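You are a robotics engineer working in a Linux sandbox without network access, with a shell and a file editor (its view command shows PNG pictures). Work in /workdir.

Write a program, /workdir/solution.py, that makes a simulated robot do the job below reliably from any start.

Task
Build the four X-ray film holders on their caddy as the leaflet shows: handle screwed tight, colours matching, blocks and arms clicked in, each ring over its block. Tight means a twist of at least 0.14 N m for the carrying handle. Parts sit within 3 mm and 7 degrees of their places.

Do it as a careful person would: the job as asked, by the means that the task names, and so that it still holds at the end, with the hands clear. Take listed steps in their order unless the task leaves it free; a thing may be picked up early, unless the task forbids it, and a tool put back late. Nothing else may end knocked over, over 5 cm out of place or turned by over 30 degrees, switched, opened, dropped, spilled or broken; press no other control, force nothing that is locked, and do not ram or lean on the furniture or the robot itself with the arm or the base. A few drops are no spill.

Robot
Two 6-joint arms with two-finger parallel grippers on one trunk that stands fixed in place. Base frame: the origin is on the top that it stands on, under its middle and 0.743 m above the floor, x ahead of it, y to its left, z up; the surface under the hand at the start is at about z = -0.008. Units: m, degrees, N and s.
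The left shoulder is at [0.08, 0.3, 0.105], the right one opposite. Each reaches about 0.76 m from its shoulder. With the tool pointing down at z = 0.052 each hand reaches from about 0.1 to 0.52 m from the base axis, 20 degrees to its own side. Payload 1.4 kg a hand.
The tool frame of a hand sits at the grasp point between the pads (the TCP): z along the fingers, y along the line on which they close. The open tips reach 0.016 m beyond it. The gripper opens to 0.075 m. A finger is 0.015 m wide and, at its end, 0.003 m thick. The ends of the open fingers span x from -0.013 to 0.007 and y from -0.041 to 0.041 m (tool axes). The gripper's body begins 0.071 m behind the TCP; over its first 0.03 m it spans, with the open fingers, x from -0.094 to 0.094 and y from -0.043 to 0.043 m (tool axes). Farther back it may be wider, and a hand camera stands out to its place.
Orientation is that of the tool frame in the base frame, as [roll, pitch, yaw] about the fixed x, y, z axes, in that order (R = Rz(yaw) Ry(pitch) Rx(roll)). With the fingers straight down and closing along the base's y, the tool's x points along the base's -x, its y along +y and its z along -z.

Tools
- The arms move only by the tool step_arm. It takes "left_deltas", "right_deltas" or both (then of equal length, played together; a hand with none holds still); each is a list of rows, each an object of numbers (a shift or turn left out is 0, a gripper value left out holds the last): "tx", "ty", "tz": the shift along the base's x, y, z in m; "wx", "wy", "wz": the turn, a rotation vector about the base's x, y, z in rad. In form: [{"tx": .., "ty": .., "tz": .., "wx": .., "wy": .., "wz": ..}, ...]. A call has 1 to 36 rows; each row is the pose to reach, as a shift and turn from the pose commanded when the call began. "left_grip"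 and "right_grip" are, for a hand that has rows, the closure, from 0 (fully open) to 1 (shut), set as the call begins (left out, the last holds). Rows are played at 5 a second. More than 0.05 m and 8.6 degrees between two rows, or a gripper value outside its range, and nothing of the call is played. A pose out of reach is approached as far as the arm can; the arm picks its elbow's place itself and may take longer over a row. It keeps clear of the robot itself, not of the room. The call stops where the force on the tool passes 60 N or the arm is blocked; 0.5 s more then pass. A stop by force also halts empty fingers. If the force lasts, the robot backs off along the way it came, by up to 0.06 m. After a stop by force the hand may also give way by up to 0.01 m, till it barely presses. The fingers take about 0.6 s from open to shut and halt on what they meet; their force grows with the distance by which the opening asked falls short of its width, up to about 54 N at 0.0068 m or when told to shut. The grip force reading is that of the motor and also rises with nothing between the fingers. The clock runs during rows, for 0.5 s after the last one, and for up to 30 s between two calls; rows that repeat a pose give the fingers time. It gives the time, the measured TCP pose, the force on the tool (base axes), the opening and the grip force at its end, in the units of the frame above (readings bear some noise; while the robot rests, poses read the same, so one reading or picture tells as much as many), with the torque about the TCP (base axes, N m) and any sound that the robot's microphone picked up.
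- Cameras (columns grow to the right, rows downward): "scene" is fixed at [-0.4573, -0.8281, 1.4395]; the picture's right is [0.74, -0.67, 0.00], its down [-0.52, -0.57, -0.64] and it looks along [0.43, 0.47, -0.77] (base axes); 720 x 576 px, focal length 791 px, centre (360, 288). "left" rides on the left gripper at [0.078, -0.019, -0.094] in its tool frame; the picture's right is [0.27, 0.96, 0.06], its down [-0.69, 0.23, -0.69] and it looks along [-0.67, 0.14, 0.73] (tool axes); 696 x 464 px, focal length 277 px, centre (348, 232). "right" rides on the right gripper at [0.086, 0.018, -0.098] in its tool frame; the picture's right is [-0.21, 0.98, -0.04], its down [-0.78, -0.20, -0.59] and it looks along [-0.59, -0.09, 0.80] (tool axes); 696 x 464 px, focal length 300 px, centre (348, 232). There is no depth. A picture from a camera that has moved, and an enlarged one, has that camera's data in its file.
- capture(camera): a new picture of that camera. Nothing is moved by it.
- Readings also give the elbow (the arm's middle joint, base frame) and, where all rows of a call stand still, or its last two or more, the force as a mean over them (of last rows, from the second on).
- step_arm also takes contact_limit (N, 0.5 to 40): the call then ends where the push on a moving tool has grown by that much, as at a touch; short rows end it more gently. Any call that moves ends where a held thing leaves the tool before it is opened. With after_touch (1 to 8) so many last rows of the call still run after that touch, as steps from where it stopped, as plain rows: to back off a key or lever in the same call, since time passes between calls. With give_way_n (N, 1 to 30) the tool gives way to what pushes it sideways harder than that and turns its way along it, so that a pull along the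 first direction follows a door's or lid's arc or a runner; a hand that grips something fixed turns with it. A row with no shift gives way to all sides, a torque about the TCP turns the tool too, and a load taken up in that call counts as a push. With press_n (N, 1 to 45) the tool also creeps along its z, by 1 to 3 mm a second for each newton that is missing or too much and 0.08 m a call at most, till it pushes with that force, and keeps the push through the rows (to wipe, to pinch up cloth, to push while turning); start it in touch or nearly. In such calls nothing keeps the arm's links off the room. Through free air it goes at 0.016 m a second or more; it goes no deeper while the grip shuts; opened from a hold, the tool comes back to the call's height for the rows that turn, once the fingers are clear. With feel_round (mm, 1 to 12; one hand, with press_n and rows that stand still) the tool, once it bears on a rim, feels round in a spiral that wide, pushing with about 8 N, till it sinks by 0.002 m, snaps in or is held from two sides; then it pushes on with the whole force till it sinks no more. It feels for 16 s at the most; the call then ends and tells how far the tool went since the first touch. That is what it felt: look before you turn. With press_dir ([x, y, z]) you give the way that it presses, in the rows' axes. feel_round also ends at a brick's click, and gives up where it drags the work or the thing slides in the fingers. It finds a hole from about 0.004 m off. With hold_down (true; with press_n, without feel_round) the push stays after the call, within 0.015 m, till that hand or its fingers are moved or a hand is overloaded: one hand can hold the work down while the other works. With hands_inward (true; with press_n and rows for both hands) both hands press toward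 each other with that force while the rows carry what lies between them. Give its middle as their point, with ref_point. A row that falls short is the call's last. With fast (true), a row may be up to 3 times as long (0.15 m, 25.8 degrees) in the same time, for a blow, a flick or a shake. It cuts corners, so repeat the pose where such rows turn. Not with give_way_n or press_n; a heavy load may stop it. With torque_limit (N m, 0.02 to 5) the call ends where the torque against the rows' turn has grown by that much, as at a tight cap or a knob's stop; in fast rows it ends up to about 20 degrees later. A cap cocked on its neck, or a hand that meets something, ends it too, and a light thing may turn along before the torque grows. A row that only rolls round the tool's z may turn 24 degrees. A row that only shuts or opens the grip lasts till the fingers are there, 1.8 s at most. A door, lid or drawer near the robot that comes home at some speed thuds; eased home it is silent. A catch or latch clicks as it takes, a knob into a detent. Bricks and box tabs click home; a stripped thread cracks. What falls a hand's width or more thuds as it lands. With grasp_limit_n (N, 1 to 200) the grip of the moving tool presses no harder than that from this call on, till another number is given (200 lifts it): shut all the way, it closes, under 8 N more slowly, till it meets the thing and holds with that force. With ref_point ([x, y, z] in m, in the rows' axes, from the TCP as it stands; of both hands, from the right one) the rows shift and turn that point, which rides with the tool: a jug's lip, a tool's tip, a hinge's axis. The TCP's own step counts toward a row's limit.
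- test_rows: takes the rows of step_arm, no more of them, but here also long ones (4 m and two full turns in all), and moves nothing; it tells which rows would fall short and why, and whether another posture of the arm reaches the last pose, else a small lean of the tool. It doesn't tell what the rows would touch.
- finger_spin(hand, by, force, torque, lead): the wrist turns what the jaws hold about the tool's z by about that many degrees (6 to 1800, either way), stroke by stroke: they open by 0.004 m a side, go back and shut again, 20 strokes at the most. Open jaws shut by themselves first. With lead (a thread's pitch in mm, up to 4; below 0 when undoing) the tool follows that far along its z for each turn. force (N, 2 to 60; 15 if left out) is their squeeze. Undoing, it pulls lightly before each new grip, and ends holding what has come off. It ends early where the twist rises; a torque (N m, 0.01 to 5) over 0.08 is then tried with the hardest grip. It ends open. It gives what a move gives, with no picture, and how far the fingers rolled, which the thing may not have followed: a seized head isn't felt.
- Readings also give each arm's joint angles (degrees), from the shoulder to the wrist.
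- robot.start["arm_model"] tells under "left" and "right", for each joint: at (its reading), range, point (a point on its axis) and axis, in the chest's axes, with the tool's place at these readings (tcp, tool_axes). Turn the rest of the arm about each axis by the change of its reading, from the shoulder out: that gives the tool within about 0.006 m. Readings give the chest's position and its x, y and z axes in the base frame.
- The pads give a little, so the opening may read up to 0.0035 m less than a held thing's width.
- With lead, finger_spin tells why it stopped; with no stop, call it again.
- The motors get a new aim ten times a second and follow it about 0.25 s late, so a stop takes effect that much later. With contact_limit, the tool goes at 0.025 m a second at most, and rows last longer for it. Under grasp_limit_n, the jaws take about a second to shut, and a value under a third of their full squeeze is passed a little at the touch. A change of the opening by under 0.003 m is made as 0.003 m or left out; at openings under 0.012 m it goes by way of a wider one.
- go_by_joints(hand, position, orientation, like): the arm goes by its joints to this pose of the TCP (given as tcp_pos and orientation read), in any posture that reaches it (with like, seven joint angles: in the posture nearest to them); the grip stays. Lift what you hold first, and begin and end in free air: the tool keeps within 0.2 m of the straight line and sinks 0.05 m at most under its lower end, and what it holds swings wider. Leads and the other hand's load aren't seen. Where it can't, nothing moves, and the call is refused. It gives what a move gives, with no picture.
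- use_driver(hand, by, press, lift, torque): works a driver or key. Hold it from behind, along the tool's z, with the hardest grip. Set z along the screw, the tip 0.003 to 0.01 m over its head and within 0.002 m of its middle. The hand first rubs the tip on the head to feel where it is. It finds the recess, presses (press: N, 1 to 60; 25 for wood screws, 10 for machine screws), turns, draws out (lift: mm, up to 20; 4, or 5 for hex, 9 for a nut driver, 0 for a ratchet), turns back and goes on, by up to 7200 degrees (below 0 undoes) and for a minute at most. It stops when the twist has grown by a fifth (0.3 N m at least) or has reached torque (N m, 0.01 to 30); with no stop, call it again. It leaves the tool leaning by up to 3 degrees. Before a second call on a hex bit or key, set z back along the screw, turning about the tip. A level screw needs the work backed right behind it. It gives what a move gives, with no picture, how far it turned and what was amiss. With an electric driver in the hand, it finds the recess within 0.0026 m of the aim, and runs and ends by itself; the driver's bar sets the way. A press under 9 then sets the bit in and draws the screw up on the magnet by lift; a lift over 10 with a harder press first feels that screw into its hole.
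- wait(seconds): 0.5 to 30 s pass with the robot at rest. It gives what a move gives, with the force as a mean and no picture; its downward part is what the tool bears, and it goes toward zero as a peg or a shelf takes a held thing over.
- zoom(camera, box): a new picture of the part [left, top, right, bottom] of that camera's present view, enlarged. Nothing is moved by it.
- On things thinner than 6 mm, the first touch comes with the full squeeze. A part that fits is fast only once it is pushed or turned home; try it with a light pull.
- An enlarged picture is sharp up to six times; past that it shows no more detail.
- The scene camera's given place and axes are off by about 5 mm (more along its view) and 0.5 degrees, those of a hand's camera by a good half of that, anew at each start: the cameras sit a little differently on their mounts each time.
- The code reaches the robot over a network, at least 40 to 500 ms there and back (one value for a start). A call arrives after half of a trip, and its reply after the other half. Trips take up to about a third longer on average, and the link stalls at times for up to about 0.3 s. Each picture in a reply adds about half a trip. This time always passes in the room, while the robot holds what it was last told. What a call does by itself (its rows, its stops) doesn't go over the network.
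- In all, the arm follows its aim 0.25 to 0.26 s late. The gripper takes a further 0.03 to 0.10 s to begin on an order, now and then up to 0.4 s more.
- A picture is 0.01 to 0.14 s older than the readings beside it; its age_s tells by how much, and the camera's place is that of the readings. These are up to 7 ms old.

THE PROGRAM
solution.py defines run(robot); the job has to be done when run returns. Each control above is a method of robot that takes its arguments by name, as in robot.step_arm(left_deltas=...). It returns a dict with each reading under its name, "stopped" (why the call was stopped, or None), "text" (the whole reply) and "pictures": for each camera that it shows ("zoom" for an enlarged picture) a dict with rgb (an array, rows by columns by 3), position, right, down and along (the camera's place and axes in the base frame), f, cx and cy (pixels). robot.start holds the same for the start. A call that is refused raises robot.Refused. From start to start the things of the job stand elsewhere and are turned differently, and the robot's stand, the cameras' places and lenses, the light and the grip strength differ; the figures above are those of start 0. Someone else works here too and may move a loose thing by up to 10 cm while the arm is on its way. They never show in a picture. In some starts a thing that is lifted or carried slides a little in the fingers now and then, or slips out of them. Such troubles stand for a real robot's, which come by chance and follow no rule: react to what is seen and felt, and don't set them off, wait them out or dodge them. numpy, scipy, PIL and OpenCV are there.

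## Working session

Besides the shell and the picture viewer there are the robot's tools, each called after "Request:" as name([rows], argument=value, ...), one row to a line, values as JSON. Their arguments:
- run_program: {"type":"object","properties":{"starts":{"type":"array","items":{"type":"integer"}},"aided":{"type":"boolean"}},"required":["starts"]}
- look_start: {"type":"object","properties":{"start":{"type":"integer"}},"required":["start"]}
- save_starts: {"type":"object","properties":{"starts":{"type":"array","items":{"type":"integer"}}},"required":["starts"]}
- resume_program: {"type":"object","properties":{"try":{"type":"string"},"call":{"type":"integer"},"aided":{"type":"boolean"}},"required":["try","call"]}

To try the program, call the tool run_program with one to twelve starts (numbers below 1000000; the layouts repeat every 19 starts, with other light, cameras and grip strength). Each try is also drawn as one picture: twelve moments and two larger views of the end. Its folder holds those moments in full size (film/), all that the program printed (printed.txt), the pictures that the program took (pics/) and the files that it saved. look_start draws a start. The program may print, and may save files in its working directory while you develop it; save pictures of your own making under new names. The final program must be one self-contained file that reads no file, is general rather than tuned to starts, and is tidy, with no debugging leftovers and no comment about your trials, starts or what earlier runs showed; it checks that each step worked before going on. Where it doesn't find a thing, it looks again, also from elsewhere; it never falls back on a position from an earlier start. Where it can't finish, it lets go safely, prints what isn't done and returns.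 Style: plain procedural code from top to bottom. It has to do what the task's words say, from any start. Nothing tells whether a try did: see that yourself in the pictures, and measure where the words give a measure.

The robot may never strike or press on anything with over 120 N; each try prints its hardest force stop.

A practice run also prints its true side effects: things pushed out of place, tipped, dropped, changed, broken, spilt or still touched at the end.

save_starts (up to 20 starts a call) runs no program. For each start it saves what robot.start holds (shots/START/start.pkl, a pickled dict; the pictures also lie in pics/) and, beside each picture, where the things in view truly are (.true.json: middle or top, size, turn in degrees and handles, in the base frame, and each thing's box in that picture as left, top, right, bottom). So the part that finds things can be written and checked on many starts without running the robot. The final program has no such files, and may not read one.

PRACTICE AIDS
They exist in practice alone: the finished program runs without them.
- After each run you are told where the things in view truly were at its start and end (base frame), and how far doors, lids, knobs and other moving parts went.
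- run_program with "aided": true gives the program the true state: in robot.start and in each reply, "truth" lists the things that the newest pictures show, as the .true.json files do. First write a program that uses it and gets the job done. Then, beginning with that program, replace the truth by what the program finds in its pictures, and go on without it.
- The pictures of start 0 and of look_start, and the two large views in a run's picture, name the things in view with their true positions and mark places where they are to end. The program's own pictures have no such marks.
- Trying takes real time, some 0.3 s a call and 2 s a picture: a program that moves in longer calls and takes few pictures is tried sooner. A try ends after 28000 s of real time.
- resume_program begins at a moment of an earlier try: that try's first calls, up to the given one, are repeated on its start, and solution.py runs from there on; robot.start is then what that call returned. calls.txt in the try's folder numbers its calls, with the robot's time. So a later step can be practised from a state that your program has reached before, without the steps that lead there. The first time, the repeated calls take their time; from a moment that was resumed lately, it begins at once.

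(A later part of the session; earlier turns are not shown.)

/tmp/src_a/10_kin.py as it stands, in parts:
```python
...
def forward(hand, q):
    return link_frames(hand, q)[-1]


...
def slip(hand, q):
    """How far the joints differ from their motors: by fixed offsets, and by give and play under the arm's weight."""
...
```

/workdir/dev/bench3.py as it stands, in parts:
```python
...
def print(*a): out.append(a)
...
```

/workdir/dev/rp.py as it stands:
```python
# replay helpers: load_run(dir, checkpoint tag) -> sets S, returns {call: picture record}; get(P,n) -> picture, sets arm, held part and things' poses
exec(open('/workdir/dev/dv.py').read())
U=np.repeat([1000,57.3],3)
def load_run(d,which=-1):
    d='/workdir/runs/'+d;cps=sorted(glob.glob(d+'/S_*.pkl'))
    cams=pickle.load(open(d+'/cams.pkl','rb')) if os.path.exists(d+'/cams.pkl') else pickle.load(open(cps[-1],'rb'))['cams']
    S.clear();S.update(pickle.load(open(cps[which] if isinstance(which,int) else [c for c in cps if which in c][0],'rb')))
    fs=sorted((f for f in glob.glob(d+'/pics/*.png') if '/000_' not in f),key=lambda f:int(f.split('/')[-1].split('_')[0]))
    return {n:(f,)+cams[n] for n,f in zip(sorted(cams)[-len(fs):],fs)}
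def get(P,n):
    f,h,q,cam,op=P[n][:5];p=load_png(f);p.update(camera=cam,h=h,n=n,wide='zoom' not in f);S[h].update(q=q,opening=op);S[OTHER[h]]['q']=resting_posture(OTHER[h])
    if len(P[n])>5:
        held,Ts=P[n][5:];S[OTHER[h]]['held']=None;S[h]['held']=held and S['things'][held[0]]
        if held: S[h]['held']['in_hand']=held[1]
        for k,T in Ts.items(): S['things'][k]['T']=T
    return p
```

View /tmp/m.png

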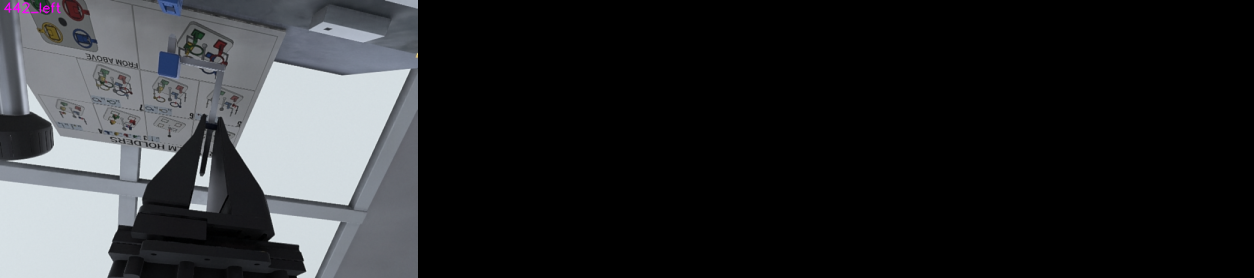

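```bash
cd /workdir/dev; ./lg 029_start15 421 604 | grep -v -E "^[0-9]+ (line|down|put|shut|seen)" | cut -c1-105 | awk '!/ fit / || ($1>505 && $1<522) || $1>555'
```

```text
430 work [-0.28 -0.07 -0.12 0.03 0. -0.08] 0.99
430 plan left w11 lean -27>+67 SEAT [3.3 0.9|0.5 0.2]
442 hand [-1.31 -1.51 0.05 1.66 -0.25 -1.75] 0.97 0.97 6
442 work [-1.06 1.59 0.33 -0. -0.01 -0.01] 0.75
447 hand [ 0.08 0.17 0.52 -0.98 0.14 -0.22] 0.97 0.97 6
447 work [-0.7 -1.5 0.07 0.03 -0.03 -0.05] 0.53
447 SETBACK the caddy is not where it was
450 hand [ 0.46 0.27 0.02 -0.52 0.98 0.09] 0.99 0.99 6
459 work [ 0. -0.06 0.19 0.01 -0.05 -0.05] 0.96
463 sweep left [186.13 454.26 11.43] [-60.1 60.1 0. ] [ 0.59 -0. -0.8 ]
475 plan left w11 lean -23>+68 SEAT [0.7 0.9|0.5 0.2]
488 hand [-2.4 -1.91 0.59 1.68 -1.48 -2.44] 0.96 0.96 6
488 work [-1.28 1.74 0.34 -0.03 0. -1.04] 0.74
492 hand [ 0.15 0.22 0.49 -0.08 -0.21 0.27] 0.98 0.98 6
492 work [-0.38 0.16 0.03 -0.06 0.04 -0.3 ] 0.66
492 miss [ 1.07 0.76 16.06] [ 0.55 -0.08 0.2 ]
495 hand [ 0.08 0.14 0.26 -0.46 -0.11 0.02] 0.98 0.98 6
495 work [ 2.12 -1.75 1.64 0.15 -0.1 1.31] 0.90
495 miss [-0.3 0.69 13.61] [-0.21 -0.08 -0.76]
496 in [ 0.75 0.03 1.25 -0.16 -0.35 -0.86] [-1.3, 1.1, 3.5]
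497 push 8 [-1.34 0.28 -2.77 -0.55 0.53 0.36] [-1.5, 0.6, 8.1]
498 push 13 [-3.32 1.7 -8.86 -1.23 1.83 1.1 ] [0.3, 0.7, 10.7]
503 seat [-0.11 0.21 1.7 -2.46 0.25 -0.29]
506 work [-0.9 0.2 -0.16 -0. -0.02 0.1 ] 0.98
508 tips [ 2.05 -0.73 4.37 -0. -0.92 -0.18] [3.4, -1.2, 6.4]
509 push 12 [-0.25 0.47 -1.29 -0.1 0.06 0.04] [-1.8, 0.0, 9.5]
510 !! {'heard': 'snap'}
510 push 22 [-1.08 0.47 -3.28 -0.13 0.49 0.01] [0.0, 0.3, 19.4]
512 plan left w16 lean -47>-45 SEAT [0.2 0.2|0.2 0.2]
514 fit ['blue arm'] 0.31 0.00 [402.69 197.37 43.83] up [-0.04 0.07 1. ]
514 fit ['blue arm'] 0.50 0.10 [412.4 200.32 59.23] up [0.08 0.09 0.99]
514 SETBACK the blue arm is not where it was
516 fit ['blue arm'] 0.52 0.35 [405.94 197.83 48.18] up [-0.11 -0.02 0.99]
519 fit ['blue arm'] 0.23 0.22 [390.5 224.28 25.53] up [-0. -1. -0.08]
559 SETBACK the blue arm was not found
562 fit ['blue arm'] 0.27 0.15 [404.46 195.17 39.03] up [-0.05 -0.14 0.99]
565 fit ['blue arm'] 0.25 0.13 [440.06 189.08 33.04] up [-0.78 0.4 0.49]
568 fit ['blue arm'] 0.24 0.22 [463.97 332.97 11.46] up [0.71 0.68 0.16]
571 fit ['blue arm'] 0.15 0.10 [409.8 295.35 61.3 ] up [-0.44 -0.74 -0.52]
574 fit ['blue arm'] 0.98 0.34 [391.35 210.61 48.38] up [ 0.01 -0. 1. ]
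574 plan left w11 lean +8>+8 SEAT [0.5 0.3|0.5 0.2]
576 fit ['blue arm'] 0.90 0.00 [391.51 209.39 48.12] up [ 0. -0. 1.]
585 hand [-2.09 3.24 3.1 -3.09 -2.14 0.64] 0.88 0.88 6
585 work [ 1.82 -0.06 0.05 -0. 0.01 -0.07] 0.08
585 SETBACK the caddy is not where it was
587 !! {'heard': 'pop, pop'}
588 sync left
588 the left arm did not get where it was sent
589 !! {'heard': 'snap'}
590 !! {'stopped': 'stopped in row 25 (left hand): the held thing left the tool; the commanded pose is no
590 !! {'stopped in row 25 (left hand)': 'the held thing left the tool; the commanded pose is now the mea
591 sync left
591 the left arm did not get where it was sent
597 sync right
604 SETBACK the caddy was not found
604 Traceback (most recent call last):
```

```bash
cd /workdir/dev; ./show 3 0.62 029_start15 503 506r 514; ./rec 029_start15 507 513; python3 - <<'EOF'
exec(open('rp.py').read())
P=load_run('029_start15',-1)
rec={r[0]:r for r in pickle.load(open('/workdir/runs/029_start15/rec.pkl','rb'))}
for n in range(507,514):
    h=rec[n][1];T=forward(h,rec[n][3]+slip(h,rec[n][3]));print(n,h,T[:3,3]*1000,T[:3,2],T[:3,0])
for n in (506,514): print(P[n][6]['caddy'][:3,3]*1000)
EOF
```

```text
507 [-2.8 2.7 0.2 -0.04 0.01 -0.02] 0.0 40.3
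508 [ 3.4 -1.2 6.4 -0.02 0.1 0.07] 0.0 39.8
509 [-1.8 0. 9.5 0.08 0. -0.03] 0.0 40.2
510 [ 0. 0.3 19.4 0.11 -0.02 0.01] 0.0 39.9
511 [-4.1 0.5 -2.2 0.01 -0.03 0.06] 0.0 39.9
512 [-1.2 0.1 -1.9 -0.01 -0.03 0.01] 0.0 40.1
513 [ 2.4 3.2 4. 0.05 0.24 -0.1 ] 0.0245 0.1
507 left [405.89 196.63  87.4 ] [ 0.08 -0.12 -0.99] [-0.49  0.86 -0.15]
508 left [407.89 195.67  81.39] [ 0.08 -0.12 -0.99] [-0.48  0.86 -0.15]
509 left [407.61 196.38  80.09] [ 0.08 -0.12 -0.99] [-0.48  0.86 -0.15]
510 left [406.86 196.51  78.1 ] [ 0.08 -0.12 -0.99] [-0.49  0.86 -0.15]
511 left [407.61 197.35  80.73] [ 0.08 -0.12 -0.99] [-0.49  0.86 -0.15]
512 left [406.65 197.29 100.92] [ 0.07 -0.12 -0.99] [-0.49  0.86 -0.14]
513 left [423.7  240.12 110.72] [ 0.08 -0.74 -0.67] [-0.03 -0.67  0.74]
[358.54 138.51  18.59]
[357.64 138.71  16.79]
```

View /tmp/m.png

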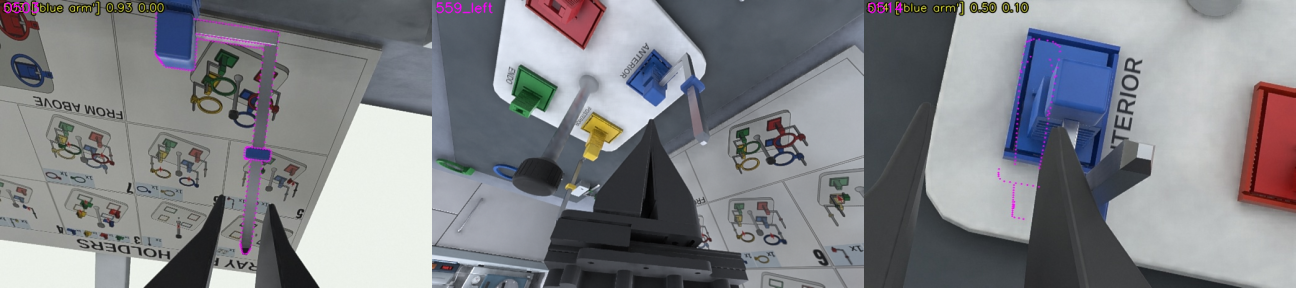

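```bash
cd /workdir/dev; for s in 18 13 8; do echo "# $s"; grep -E "fit \['handle" ../runs/029_start$s/log.txt | head -9 | cut -c11-90 | tr -s ' '; done; for s in 7 9; do echo "# $s";  grep -E "fit \['(blue|green|yellow) ring" ../runs/029_start$s/log.txt | awk '$3<121' | cut -c11-100 | tr -s ' '; done
```

```text
# 18
 25 fit ['handle'] 0.40 0.00 [233.37 124.34 0.32] up [0.01 0. 1. ]
 43 fit ['handle'] 0.42 0.00 [ 426.96 -515.61 -15.4 ] up [-0.02 0.08 1. ]
 56 fit ['handle'] 0.57 0.00 [ 425.38 -531.01 -8.65] up [0.02 0.07 1. ]
 59 fit ['handle'] 0.22 0.00 [ 427.43 -536.64 -12.22] up [-0.02 -0.1 0.99]
 66 fit ['handle'] 0.57 0.00 [ 426.9 -530.43 -7.86] up [0.11 0.04 0.99]
 69 fit ['handle'] 0.16 0.00 [ 424.71 -531.65 -4.17] up [0.06 0.07 1. ]
 75 fit ['handle'] 0.39 0.00 [ 424.05 -513.32 -2.44] up [-0.03 0.03 1. ]
 83 fit ['handle'] 0.30 0.00 [ 425.24 -512.75 -3.36] up [0.02 0.01 1. ]
109 fit ['handle'] 0.49 0.00 [304.74 -85.04 9.92] up [-0. -0.05 1. ]
# 13
 26 fit ['handle'] 0.53 0.00 [250.05 246.01 -2.96] up [-0.02 -0.04 1. ]
 28 fit ['handle'] 0.33 0.00 [252.13 248.44 -7.72] up [-0.02 -0.04 1. ]
 47 fit ['handle'] 0.21 0.00 [455.94 545.2 -10.01] up [-0.05 -0.06 1. ]
 61 fit ['handle'] 0.19 0.00 [ 387.58 -598.12 -8.92] up [0.01 0.03 1. ]
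 68 fit ['handle'] 0.19 0.00 [ 387.58 -598.12 -8.92] up [0.01 0.03 1. ]
 75 fit ['handle'] 0.20 0.00 [457.66 546.91 -10.92] up [-0.05 -0.06 1. ]
 84 fit ['handle'] 0.23 0.00 [444.32 535.1 -13.02] up [-0.08 -0.05 1. ]
111 fit ['handle'] 0.80 0.00 [446.39 102.96 1.55] up [0. 0. 1.]
114 fit ['handle'] 0.94 0.00 [444.76 106.55 2.35] up [ 0.02 -0.01 1. ]
# 8
 25 fit ['handle'] 0.87 0.00 [398.68 285.29 4.85] up [0. 0. 1.]
 27 fit ['handle'] 0.85 0.54 [398.94 284.6 6.94] up [0.02 0.01 1. ]
 29 fit ['handle'] 0.64 0.00 [400.24 285.23 4.64] up [0.01 0. 1. ]
 51 fit ['handle'] 0.30 0.00 [312.3 86.22 20.14] up [-0. -0.01 1. ]
 62 fit ['handle'] 0.30 0.00 [312.06 86.39 20.25] up [-0.01 -0.01 1. ]
 68 fit ['handle'] 0.20 0.00 [ 479.79 -481.97 -8.58] up [-0.02 0.03 1. ]
 76 fit ['handle'] 0.29 0.00 [429.22 617.51 -6.72] up [-0.03 0.01 1. ]
 84 fit ['handle'] 0.21 0.00 [432.04 616.07 -5.75] up [-0. 0. 1.]
111 fit ['handle'] 0.76 0.00 [390.45 280.45 6.69] up [-0.03 -0. 1. ]
# 7
 44 fit ['green ring'] 0.96 0.94 [ 264.21 -439.68 -7.45] up [-0.09 0.12 0.99]
 57 fit ['yellow ring'] 0.98 0.97 [311.58 259.61 -0.9 ] up [ 0.01 -0.01 1. ]
 61 fit ['yellow ring'] 0.95 0.89 [311.38 259.73 -3.37] up [-0.02 -0.01 1. ]
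 64 fit ['yellow ring'] 0.67 0.61 [311.07 259.86 4.95] up [ 0.04 0.01 -1. ]
 72 fit ['yellow ring'] 0.98 0.91 [311.74 258.9 -2.06] up [-0.01 -0. 1. ]
 79 fit ['green ring'] 0.76 0.66 [ 263.97 -439.03 -9.11] up [-0.09 0.14 0.99]
 84 fit ['green ring'] 0.84 0.83 [ 264.46 -438.51 -3.54] up [-0.09 -0.14 -0.99]
 89 fit ['green ring'] 0.72 0.64 [ 263.73 -438.67 -7.98] up [-0.12 0.1 0.99]
 94 fit ['green ring'] 0.71 0.59 [ 263.76 -438.95 -8.36] up [-0.12 0.12 0.99]
# 9
 36 fit ['blue ring'] 0.69 0.49 [450.48 337.43 12.5 ] up [ 0.19 -0.01 -0.98]
 52 fit ['yellow ring'] 0.81 0.71 [ 344.13 -358.99 -1.21] up [-0. 0. 1.]
 57 fit ['green ring'] 0.87 0.86 [ 178.84 -384.39 3.66] up [ 0.16 -0.03 0.99]
 62 fit ['green ring'] 0.97 0.83 [ 171.39 -386.19 3.66] up [ 0.15 -0.06 0.99]
 68 fit ['yellow ring'] 0.69 0.54 [ 343.99 -358.77 -2.12] up [ 0.01 -0. 1. ]
 73 fit ['yellow ring'] 0.84 0.74 [ 343.57 -359.08 -0.21] up [ 0.01 -0.01 1. ]
 87 fit ['blue ring'] 0.80 0.40 [457.7 362.38 6.12] up [0.16 0.1 0.98]
100 fit ['yellow ring'] 0.09 0.09 [ 387.78 -382.8 13.79] up [-0.44 0.9 -0.01]
103 fit ['yellow ring'] 0.86 0.79 [ 343.39 -359.36 -3.93] up [-0.06 0.02 1. ]
```

```bash
cd /workdir/dev; wc -l src/*.py; cat src/95_main.py
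```

```text
    81 src/00_head.py
    91 src/10_kin.py
    51 src/20_shape.py
   120 src/25_models.py
   174 src/30_vision.py
   130 src/40_room.py
   144 src/50_motion.py
   137 src/60_look.py
    74 src/65_calib.py
   258 src/70_find.py
   136 src/75_start.py
   255 src/80_plan.py
    78 src/85_touch.py
   122 src/88_check.py
   139 src/90_steps.py
    73 src/92_screw.py
   181 src/95_main.py
  2244 total
# ---------------------------------------------------------------- the job

def search_for(part):
    """Looks for a part: where it last was, in its seat if it was close to that, and then all over the table."""
    spots, views = table_spots(0.03), []
    likely = [part["last"]] if "last" in part else []
    last = place(likely[0], part["body"]["middle"]) if likely else S["things"]["board"]["T"][:3, 3]
    if likely and 4 * MM < norm((likely[0] - seat_of(part))[:3, 3]) < 0.1:
        likely = [seat_of(part)] + likely
    interest = 0.02 + np.exp(-(norm((spots - last)[:, :2]) / 0.12) ** 2)
    keep_above(0.145 if part["kind"] == "handle" else 0.05)
    try:
        for look in range(-len(likely), 16):
            if look < 0:
                inspect(part, likely[look])
            else:
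                survey(nearer_hand(last) if look % 8 < 4 else OTHER[nearer_hand(last)], spots, interest, 1, views, look > 0)
            if part["kind"] == "handle" and look > 0 and look % 2:
                near = [spot for spot in table_spots(0.005) if norm((spot - last)[:2]) < 0.15 + 0.02 * look]
                fallen = spun(turn(X, np.array([82, 89, 97]) * DEG), 6)
                find_handle(views[-4:], np.array(near), [pose()] if look < 3 else [*part["lying"], *fallen])
            if part["T"] is not None:
                return
    finally:
        keep_above(None)
    raise Setback("the %s was not found" % part["name"])


def in_its_seat(part, T):
    seat = seat_of(part)
    miss = place(T, nose_of(part)) - place(seat, nose_of(part))
    angle = norm(T[:3, 2] - seat[:3, 2]) if part["kind"] == "handle" else norm(offset(T, seat)[3:])
    return norm(miss[:2]) < 3.5 * MM and miss[2] < (7 if part["kind"] == "handle" else 3.5) * MM and angle < 10 * DEG


def mount(hand, part):
    """Puts a held part on its seat, makes it fast if that can be done as it is held, and lets go."""
    S["clicked"] = False
    seat = insert(hand, part)
    if part["kind"] == "handle":
        screw_tight(hand, part)
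    else:
        lower_home(hand, seat)
    if part["kind"] == "block":
        press_home(hand, 3 * MM * Z)
    if part["kind"] == "arm":
        press_home(hand, 3 * MM * Z, (8, 13))
    part["fast"] = S["clicked"] or part["kind"] in ("handle", "ring")
    let_go(hand, entry_of(part) + HOVER)
    part["T"] = seat_of(part)
    if part["kind"] == "handle":
        find_work(hand, [photograph(hand)])
    if part["kind"] in ("arm", "ring"):
        look_again(hand, part, 0.4)
        print("   seat", offset(part["T"], seat_of(part)) * U6)


def screw_on(part):
    """Takes hold of the handle where it already sits on the stud, and tightens it."""
    costs = mounting_costs(part)
    if np.isinf(costs).all():
        raise Setback("the handle can't be held on its stud")
    h, g = np.unravel_index((costs + DICE.uniform(0, 0.3, costs.shape)).argmin(), costs.shape)
    part["T"] = pose(part["T"][:3, 3], seat_of(part)[:3, :3])
    take_hold(HANDS[h], part, part["grasps"][0][g], part["grasps"][1][g])
    screw_tight(HANDS[h], part)
    let_go(HANDS[h], HOVER)
    part.update(fast=True, T=seat_of(part))


def find_new_way(part):
    """Looks closely at a part that can't be taken as it seems to lie, and pushes it elsewhere if that doesn't help."""
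    tried, part["failures"] = len(part["failures"]), []
    lose(part)
    inspect(part, part["last"])
    if part["T"] is not None and (tried or plan_move(part) is None):
        sweep(part)


def move_on(part):
    """Makes the next move of a part toward its seat."""
    move = plan_move(part) if len(part["failures"]) < 3 else None
    if move is None:
        return find_new_way(part)
    hand, grasp, width, stop = move
    print("  plan", hand, gdesc(part, grasp, width, stop))
    part["failures"].append((hand, grasp))
    take_hold(hand, part, grasp, width)
    shift(hand, (HOVER + entry_of(part) * (part["kind"] == "arm")) * Z, 6 * MM)
    check_grip(hand)
    if stop is None:
        mount(hand, part)
    elif stop["stand"]:
        S["things"][stop["stand"]]["quarter"] = inv(S["things"][stop["stand"]]["T"]) @ stop["release"]
        lower_home(hand, insert(hand, part, stop["stand"]))
        let_go(hand, entry_of(part) + HOVER)
        part["T"] = stop["rest"]
    else:
        put_down(hand, part, stop["release"], stop["rest"])
    part["failures"].pop()


def grips(hand):
    return S[hand]["opening"] > 2 * MM and S["reply"][hand + "_grasp_force"] > 10


def get_rid_of(hand, part):
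    """Leaves a held part in its seat if it is there, and otherwise puts it down at a free place."""
    part["width"] = S[hand]["opening"] + MM
    if in_its_seat(part, held_pose(hand)):
        part["fast"] = S["clicked"] and part["kind"] != "handle"
        let_go(hand, HOVER)
    else:
        back_off(hand, moving_balls(hand), HOVER)
        put_down(hand, part, *plan_release(hand, part))


def free_hands():
    """After a setback: puts down what a hand still holds, notes what it has lost, and lifts it clear."""
    for hand in HANDS:
        for _ in range(3):
            try:
                if S[hand]["held"] and grips(hand):
                    get_rid_of(hand, S[hand]["held"])
            except Setback as setback:
                print(setback)
        if S[hand]["held"]:
            S[hand]["held"].update(T=None, last=held_pose(hand))
            S[hand]["held"] = None
        if grips(hand):
            set_jaws(hand, S[hand]["opening"] + 2 * SPARE)
        back_off(hand, moving_balls(hand))


def fit_part(part):
    """Brings a part to its seat and makes it fast. Tells whether that worked."""
    presses = 0
    for _ in range(20):
        checkpoint(part["name"])
        try:
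            if S["things"]["caddy"]["lost"]:
                search_work()
            if part["T"] is None:
                search_for(part)
            if not in_its_seat(part, part["T"]) or presses == 2 and not part["fast"]:
                presses = 0
                move_on(part)
            elif part["fast"] or part["kind"] == "ring":
                part.update(mounted=True, T=seat_of(part))
                return True
            elif part["kind"] == "handle":
                screw_on(part)
            else:
                part["fast"] = press_with_tips(part)
                presses += 1
        except Setback as setback:
            print("SETBACK", setback)
            free_hands()
    return False


def build():
    for name in ORDER:
        print(name)
        if not fit_part(S["things"][name]):
            raise Setback("the %s could not be fitted" % name)


def run(robot):
    try:
        set_up(robot)
        take_stock()
        build()
    except Setback as setback:
        print("Gave up because", setback)
        print("Not fitted:", ", ".join(ORDER[len(mounted_parts()):]))
    for hand in HANDS * 2:
        try:
            park(hand)
        except Setback as setback:
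            print(setback)
```

```bash
cd /workdir/dev; cat src/90_steps.py; cat src/88_check.py
```

```text
# ---------------------------------------------------------------- handling the parts

def held_pose(hand):
    return tool_pose(hand) @ S[hand]["held"]["in_hand"]


def check_grip(hand):
    part = S[hand]["held"]
    if not -4.5 * MM < S[hand]["opening"] - part["width"] < 2.5 * MM:
        raise Setback("the %s is not in the fingers as it should be" % part["name"])


def check_room(hand, T, opening, part):
    if clearance(hand, reach(hand, T)[None], tool_balls(hand, opening), in_the_way(hand, [part["name"]]))[0] < -1.5 * MM:
        raise Setback("there is no room for the hand at the %s" % part["name"])


def take_hold(hand, part, grasp, width):
    take_turn(hand)
    planned = part["T"] @ grasp
    backs, ups = np.array([(25, 20), (15, 24), (30, 10), (0, 24)]).T * MM
    q, room = postures(hand, pose(np.outer(ups, way_out(planned))) @ planned @ pose(np.outer(backs, -Z)))
    gaps = clearance(hand, np.nan_to_num(q), tool_balls(hand, width + 2 * SPARE), in_the_way(hand))
    travel(hand, q[np.argmax(np.minimum(gaps, TRAVEL_GAP) + (room > DEG))], width + 2 * SPARE)
    seen = look_again(hand, part)
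    T = seen @ grasp
    print("   seen", offset(T, planned) * U6, 'open %.1f %.1f' % (S[hand]["opening"] * 1000, (width + 2 * SPARE) * 1000))
    if norm(offset(part["T"] @ grasp, planned) * [1, 1, 1, 0.05, 0.05, 0.05]) > 9 * MM:
        part["failures"] = []
        raise Setback("the %s lies otherwise than it did" % part["name"])
    check_room(hand, part["T"] @ grasp, width + 2 * SPARE, part)
    out = way_out(T)
    line_up(hand, pose(14 * MM * out) @ T, 8 * MM * Z, 1.2 * MM)
    for share in (0.6, 1, 1, 1):
        left = (tool_pose(hand) - T)[:3, 3] @ out
        if left < -3 * MM or left > 0.7 * MM and (left > 4 * MM or S["reply"][hand + "_wrist_force"][2] < 6):
            shift(hand, -share * left * out)
            print("   down", offset(tool_pose(hand), T) * U6)
    set_jaws(hand, 0, grasp_limit_n=200)
    print("   shut", offset(tool_pose(hand), T) * U6, 'open %.1f %.1f' % (S[hand]["opening"] * 1000, width * 1000))
    slide = offset(inv(tool_pose(hand)) @ T, pose()) * [1, 0, 1, 0, 1, 0]
    part.update(T=None, width=width, in_hand=nudged(pose(), slide) @ inv(grasp))
    S[hand]["held"] = part
    check_grip(hand)


def carry_over(hand, T, height):
    """Carries the held part to a height above a pose."""
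    travel(hand, reach(hand, raised(T, height) @ inv(S[hand]["held"]["in_hand"])))
    check_grip(hand)


def let_go(hand, rise):
    """Opens the fingers a little and lifts them clear."""
    part = S[hand]["held"]
    play(hand, [S[hand]["q"]] * 2)
    part["T"], S[hand]["held"] = held_pose(hand), None
    set_jaws(hand, part["width"] + 2 * SPARE)
    back_off(hand, moving_balls(hand), rise)


def put_down(hand, part, release, rest):
    carry_over(hand, release, HOVER)
    find_in_hand(hand, part, photograph(hand, place(held_pose(hand), part["body"]["points"]), 14 * MM))
    line_up(hand, raised(release, 6 * MM) @ inv(part["in_hand"]), 8 * MM * Z, 3 * MM)
    shift(hand, (release[2, 3] - held_pose(hand)[2, 3]) * Z)
    print("   put", offset(held_pose(hand), release) * U6)
    let_go(hand, HOVER)
    part["T"] = rest


def sweep(part):
    """Pushes a part along the floor with the shut fingers."""
    hand, T, way = plan_sweep(part)
    print("  sweep", hand, T[:3, 3] * 1000, way * 1000, T[:3, 2])
    take_turn(hand)
    travel(hand, reach(hand, raised(T, 1.5 * HOVER)), SHUT)
    line_up(hand, raised(T, 14 * MM), 8 * MM * Z, 2 * MM)
    part.update(T=None, last=pose(0.7 * way) @ part["T"])
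    for vector in ((T - tool_pose(hand))[2, 3] * Z, way, -0.1 * way):
        shift(hand, vector, 4 * MM)
    back_off(hand, moving_balls(hand), 2 * HOVER)


def height_over(hand, seat):
    nose = nose_of(S[hand]["held"])
    return place(held_pose(hand), nose)[2] - place(seat, nose)[2]


def insert(hand, part, stand=""):
    """Lowers a held part into its seat or into a stand. Returns the pose at which it is home."""
    entry, nose, bias = entry_of(part), nose_of(part), np.zeros(6)
    seat = S["things"][stand]["T"] @ S["things"][stand]["quarter"] if stand else seat_of(part)
    for aside in np.array([(0, 0, 0), (0, 0, 0), (1.5, 0, 0), (-1.5, 0, 0), (0, 1.5, 0), (0, -1.5, 0)]) * MM:
        carry_over(hand, seat, entry + HOVER)
        seat = take_aim(hand, part, stand)
        check_room(hand, seat @ inv(part["in_hand"]), part["width"] + 2 * SPARE, part)
        for _ in range(3):
            over = pose(aside + (entry + 4 * MM) * Z) @ seat
            line_up(hand, over @ inv(part["in_hand"]), place(part["in_hand"], nose), 0.6 * MM, bias)
            # This low, the handle's foot mirrors the caddy and a block merges with its pocket.
            seat = take_aim(hand, part, stand, part["kind"] in ("arm", "ring"))
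            miss = place(held_pose(hand), nose) - place(seat, nose) - aside
            print("   miss", miss * 1000, offset(held_pose(hand), seat)[3:] / DEG)
            if norm(miss[:2]) < 0.9 * MM:
                break
        shift(hand, -(miss[2] - entry + min(entry, 12 * MM) + 3 * MM) * Z, 2 * MM)
        print("   in", offset(held_pose(hand), seat) * U6, S["reply"][hand + "_wrist_force"])
        if height_over(hand, seat) < entry - min(0.42 * entry, 7 * MM):
            return seat
        shift(hand, (entry + HOVER - place(forward(hand, commanded(hand)) @ part["in_hand"] - seat, nose)[2]) * Z, 5 * MM)
    raise Setback("the %s did not go in" % part["name"])


def lower_home(hand, seat):
    """Slides a part that has entered its seat on down, with a light push at the end."""
    for _ in range(3):
        if height_over(hand, seat) > 1.5 * MM and S["reply"][hand + "_wrist_force"][2] < 12:
            shift(hand, -(height_over(hand, seat) + 2 * MM) * Z)
            print("   low", offset(held_pose(hand), seat) * U6, S["reply"][hand + "_wrist_force"])
    if height_over(hand, seat) > 7 * MM:
        raise Setback("the %s did not go all the way in" % S[hand]["held"]["name"])


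def press_with_tips(part):
    """Presses a block or an arm home with the shut fingers. Tells whether it clicked."""
    hand, pressing, edge = plan_press(part)
    take_turn(hand)
    travel(hand, reach(hand, raised(part["T"] @ pressing, HOVER)), SHUT)
    find_work(hand, [photograph(hand)])
    line_up(hand, raised(seat_of(part) @ pressing, 8 * MM), edge, 1.2 * MM)
    S["clicked"] = False
    shift(hand, -12 * MM * Z, 2 * MM)
    print("   tips", offset(tool_pose(hand), seat_of(part) @ pressing) * U6, S["reply"][hand + "_wrist_force"])
    clicked = press_home(hand, edge)
    back_off(hand, moving_balls(hand), HOVER)
    return clicked


# ---------------------------------------------------------------- close looks

def lose(part):
    part.update(T=None, last=part["T"])


def look_again(hand, part, usually_shown=0.55):
    """The pose of a loose part, from a close look at where it was."""
    lose(part)
    was, body = part["last"], part["body"]
    close = photograph(hand, place(was, body["points"]), 14 * MM)
    views = [(close, screens_for(hand))]
    T, score, _ = best_fit(views, body, [was], 6 * MM, usually_shown=usually_shown)
    if score < 0.85:
        starts = [T, *scattered(was, 12)]
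        if part["colour"]:
            mask = unexplained(close, part["colour"])
            for contour in sorted(patches(mask), key=len)[-2:]:
                if sight_line(close, contour.mean(0))[2] < -0.3:
                    starts += list(guesses(close, mask, contour, part, part["turns"], 4)[0])
        T, score, _ = best_fit(views, body, starts, 7 * MM, usually_shown=usually_shown)
    if score < 0.55:
        raise Setback("the %s is not where it was" % part["name"])
    part["T"] = settled(part, T)
    return T


def mounted_parts():
    return [t for t in S["things"].values() if t.get("mounted")]


def work_body():
    """The caddy with all that is mounted on it, as one body."""
    names = [part["name"] for part in mounted_parts()]
    if S.get("work", {}).get("names") != names:
        solids = [(tone, place(seat_on_caddy(part["kind"], part["colour"]), points))
                  for part in mounted_parts() if part["kind"] != "ring" for tone, points in part["solids"]]
        S["work"] = dict(shape(caddy_solids() + solids, S["scale"]), names=names)
    return S["work"]


def find_work(hand, pictures):
    """Corrects the place of the caddy, and of all on it, to what the hand's camera sees from here."""
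    caddy, body = S["things"]["caddy"], work_body()
    screens = screens_for(hand, ["caddy"] + body["names"])
    views = [(picture, screens) for picture in pictures]
    height = S["things"]["board"]["T"][2, 3] + CADDY_THICK * S["scale"] * MM
    level = pose([*caddy["T"][:2, 3], height]) @ turn(Z, np.arctan2(caddy["T"][1, 0], caddy["T"][0, 0]))
    T, share, _ = fit(views, body, level, 3 * MM, [2 * MM, 2 * MM, 0.5 * MM, 0.1 * DEG, 0.1 * DEG, DEG])
    print("   work", offset(T, level) * U6, "%.2f" % share)
    caddy["lost"] = share < 0.6
    if caddy["lost"]:
        raise Setback("the caddy is not where it was")
    caddy["T"] = T
    for part in mounted_parts():
        part["T"] = seat_of(part)


def search_work():
    """Looks for the caddy from well above."""
    caddy, body, views = S["things"]["caddy"], work_body(), []
    own = ["caddy"] + body["names"]
    keep_above(0.16)
    try:
        for hand in sorted(HANDS, key=lambda h: -effort(S[h]["q"], resting_posture(h))) * 2:
            if go_and_see(hand, caddy["T"][None, :3, 3], (0.28, 0.38), (45, 90), views, own):
                wide = photograph(hand)
                views.append((wide, screens_for(hand, own)))
                tries = [caddy["T"]] + [search_caddy(wide, caddy["T"], 0.11, swing * DEG) for swing in (30, 180)]
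                T, share, _ = max((fit(views[-1:], body, T, 8 * MM, [0.03] * 3 + [0.2] * 3) for T in tries), key=lambda f: f[1])
                if share > 0.65:
                    caddy["T"] = T
                    return find_work(hand, [photograph(hand, place(T, body["points"]), 5 * MM)])
    finally:
        keep_above(None)
    raise Setback("the caddy was not found")


def find_stand(hand, pictures, name):
    stand = S["things"][name]
    screens = screens_for(hand, [name])
    views, doubt = [(picture, screens) for picture in pictures], [2.5 * MM, 2.5 * MM, 1.5 * MM, 0.1 * DEG, 0.1 * DEG, 0.3 * DEG]
    T, share, _ = max((fit(views, stand["body"], stand["T"], reach * MM, doubt) for reach in (3, 5, 8)), key=lambda f: f[1])
    print("   stand", offset(T, stand["T"]) * U6, "%.2f" % share)
    return (T if share > 0.5 else stand["T"]) @ stand["quarter"]


def find_in_hand(hand, part, picture):
    """Corrects how a part lies in the fingers, between which it may have slid and turned. Tells whether it was seen."""
    T, body = held_pose(hand), part["body"]
    views = [(picture, screens_for(hand, [part["name"]]))]
    sunk = inv(tool_pose(hand)) @ raised(T, -np.arange(0, 18, 3.5) * MM)
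    starts = tool_pose(hand) @ sunk
    for swing in (6 * DEG, 20 * DEG, 0):
        T, score, _ = best_fit(views, body, starts, 5 * MM, [4 * MM] * 3 + [5 * DEG] * 3, 0.5)
        share = likeness(views, body, T, 0.25)
        if share > 0.88:
            break
        slides = DICE.normal(size=(80, 6)) * [3 * MM, 0, 3 * MM, 0, swing, 0]
        starts = [T, *(tool_pose(hand) @ nudged(pose(), slides) @ sunk[DICE.integers(4, size=80)])]
    print("   hand", offset(inv(tool_pose(hand)) @ T, part["in_hand"]) * U6, "%.2f %.2f" % (score, share), round(swing / DEG))
    if share > 0.5:
        part["in_hand"] = inv(tool_pose(hand)) @ T
    return share > 0.5


def take_aim(hand, part, stand, part_too=True):
    """The pose that a held part has to reach, from pictures that show both it and its seat or stand."""
    seat = S["things"][stand]["T"] if stand else seat_of(part)
    points = np.r_[place(tool_pose(hand) @ part["in_hand"], part["body"]["points"]), [seat[:3, 3]]]
    pictures = [photograph(hand, points, 14 * MM), photograph(hand)]
    if part_too and not find_in_hand(hand, part, pictures[0]):
        raise Setback("the %s is not seen in the fingers" % part["name"])
    if stand:
        seat = find_stand(hand, pictures, stand)
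        overlay(pictures[0], [(part["body"], tool_pose(hand) @ part["in_hand"]), (S["things"][stand]["body"], seat @ inv(S["things"][stand]["quarter"]))], screens_for(hand, list(S["things"])), part["name"])
        return seat
    find_work(hand, pictures)
    overlay(pictures[0], [(part["body"], tool_pose(hand) @ part["in_hand"]), (work_body(), S["things"]["caddy"]["T"])], screens_for(hand, list(S["things"])), part["name"])
    return seat_of(part)
```

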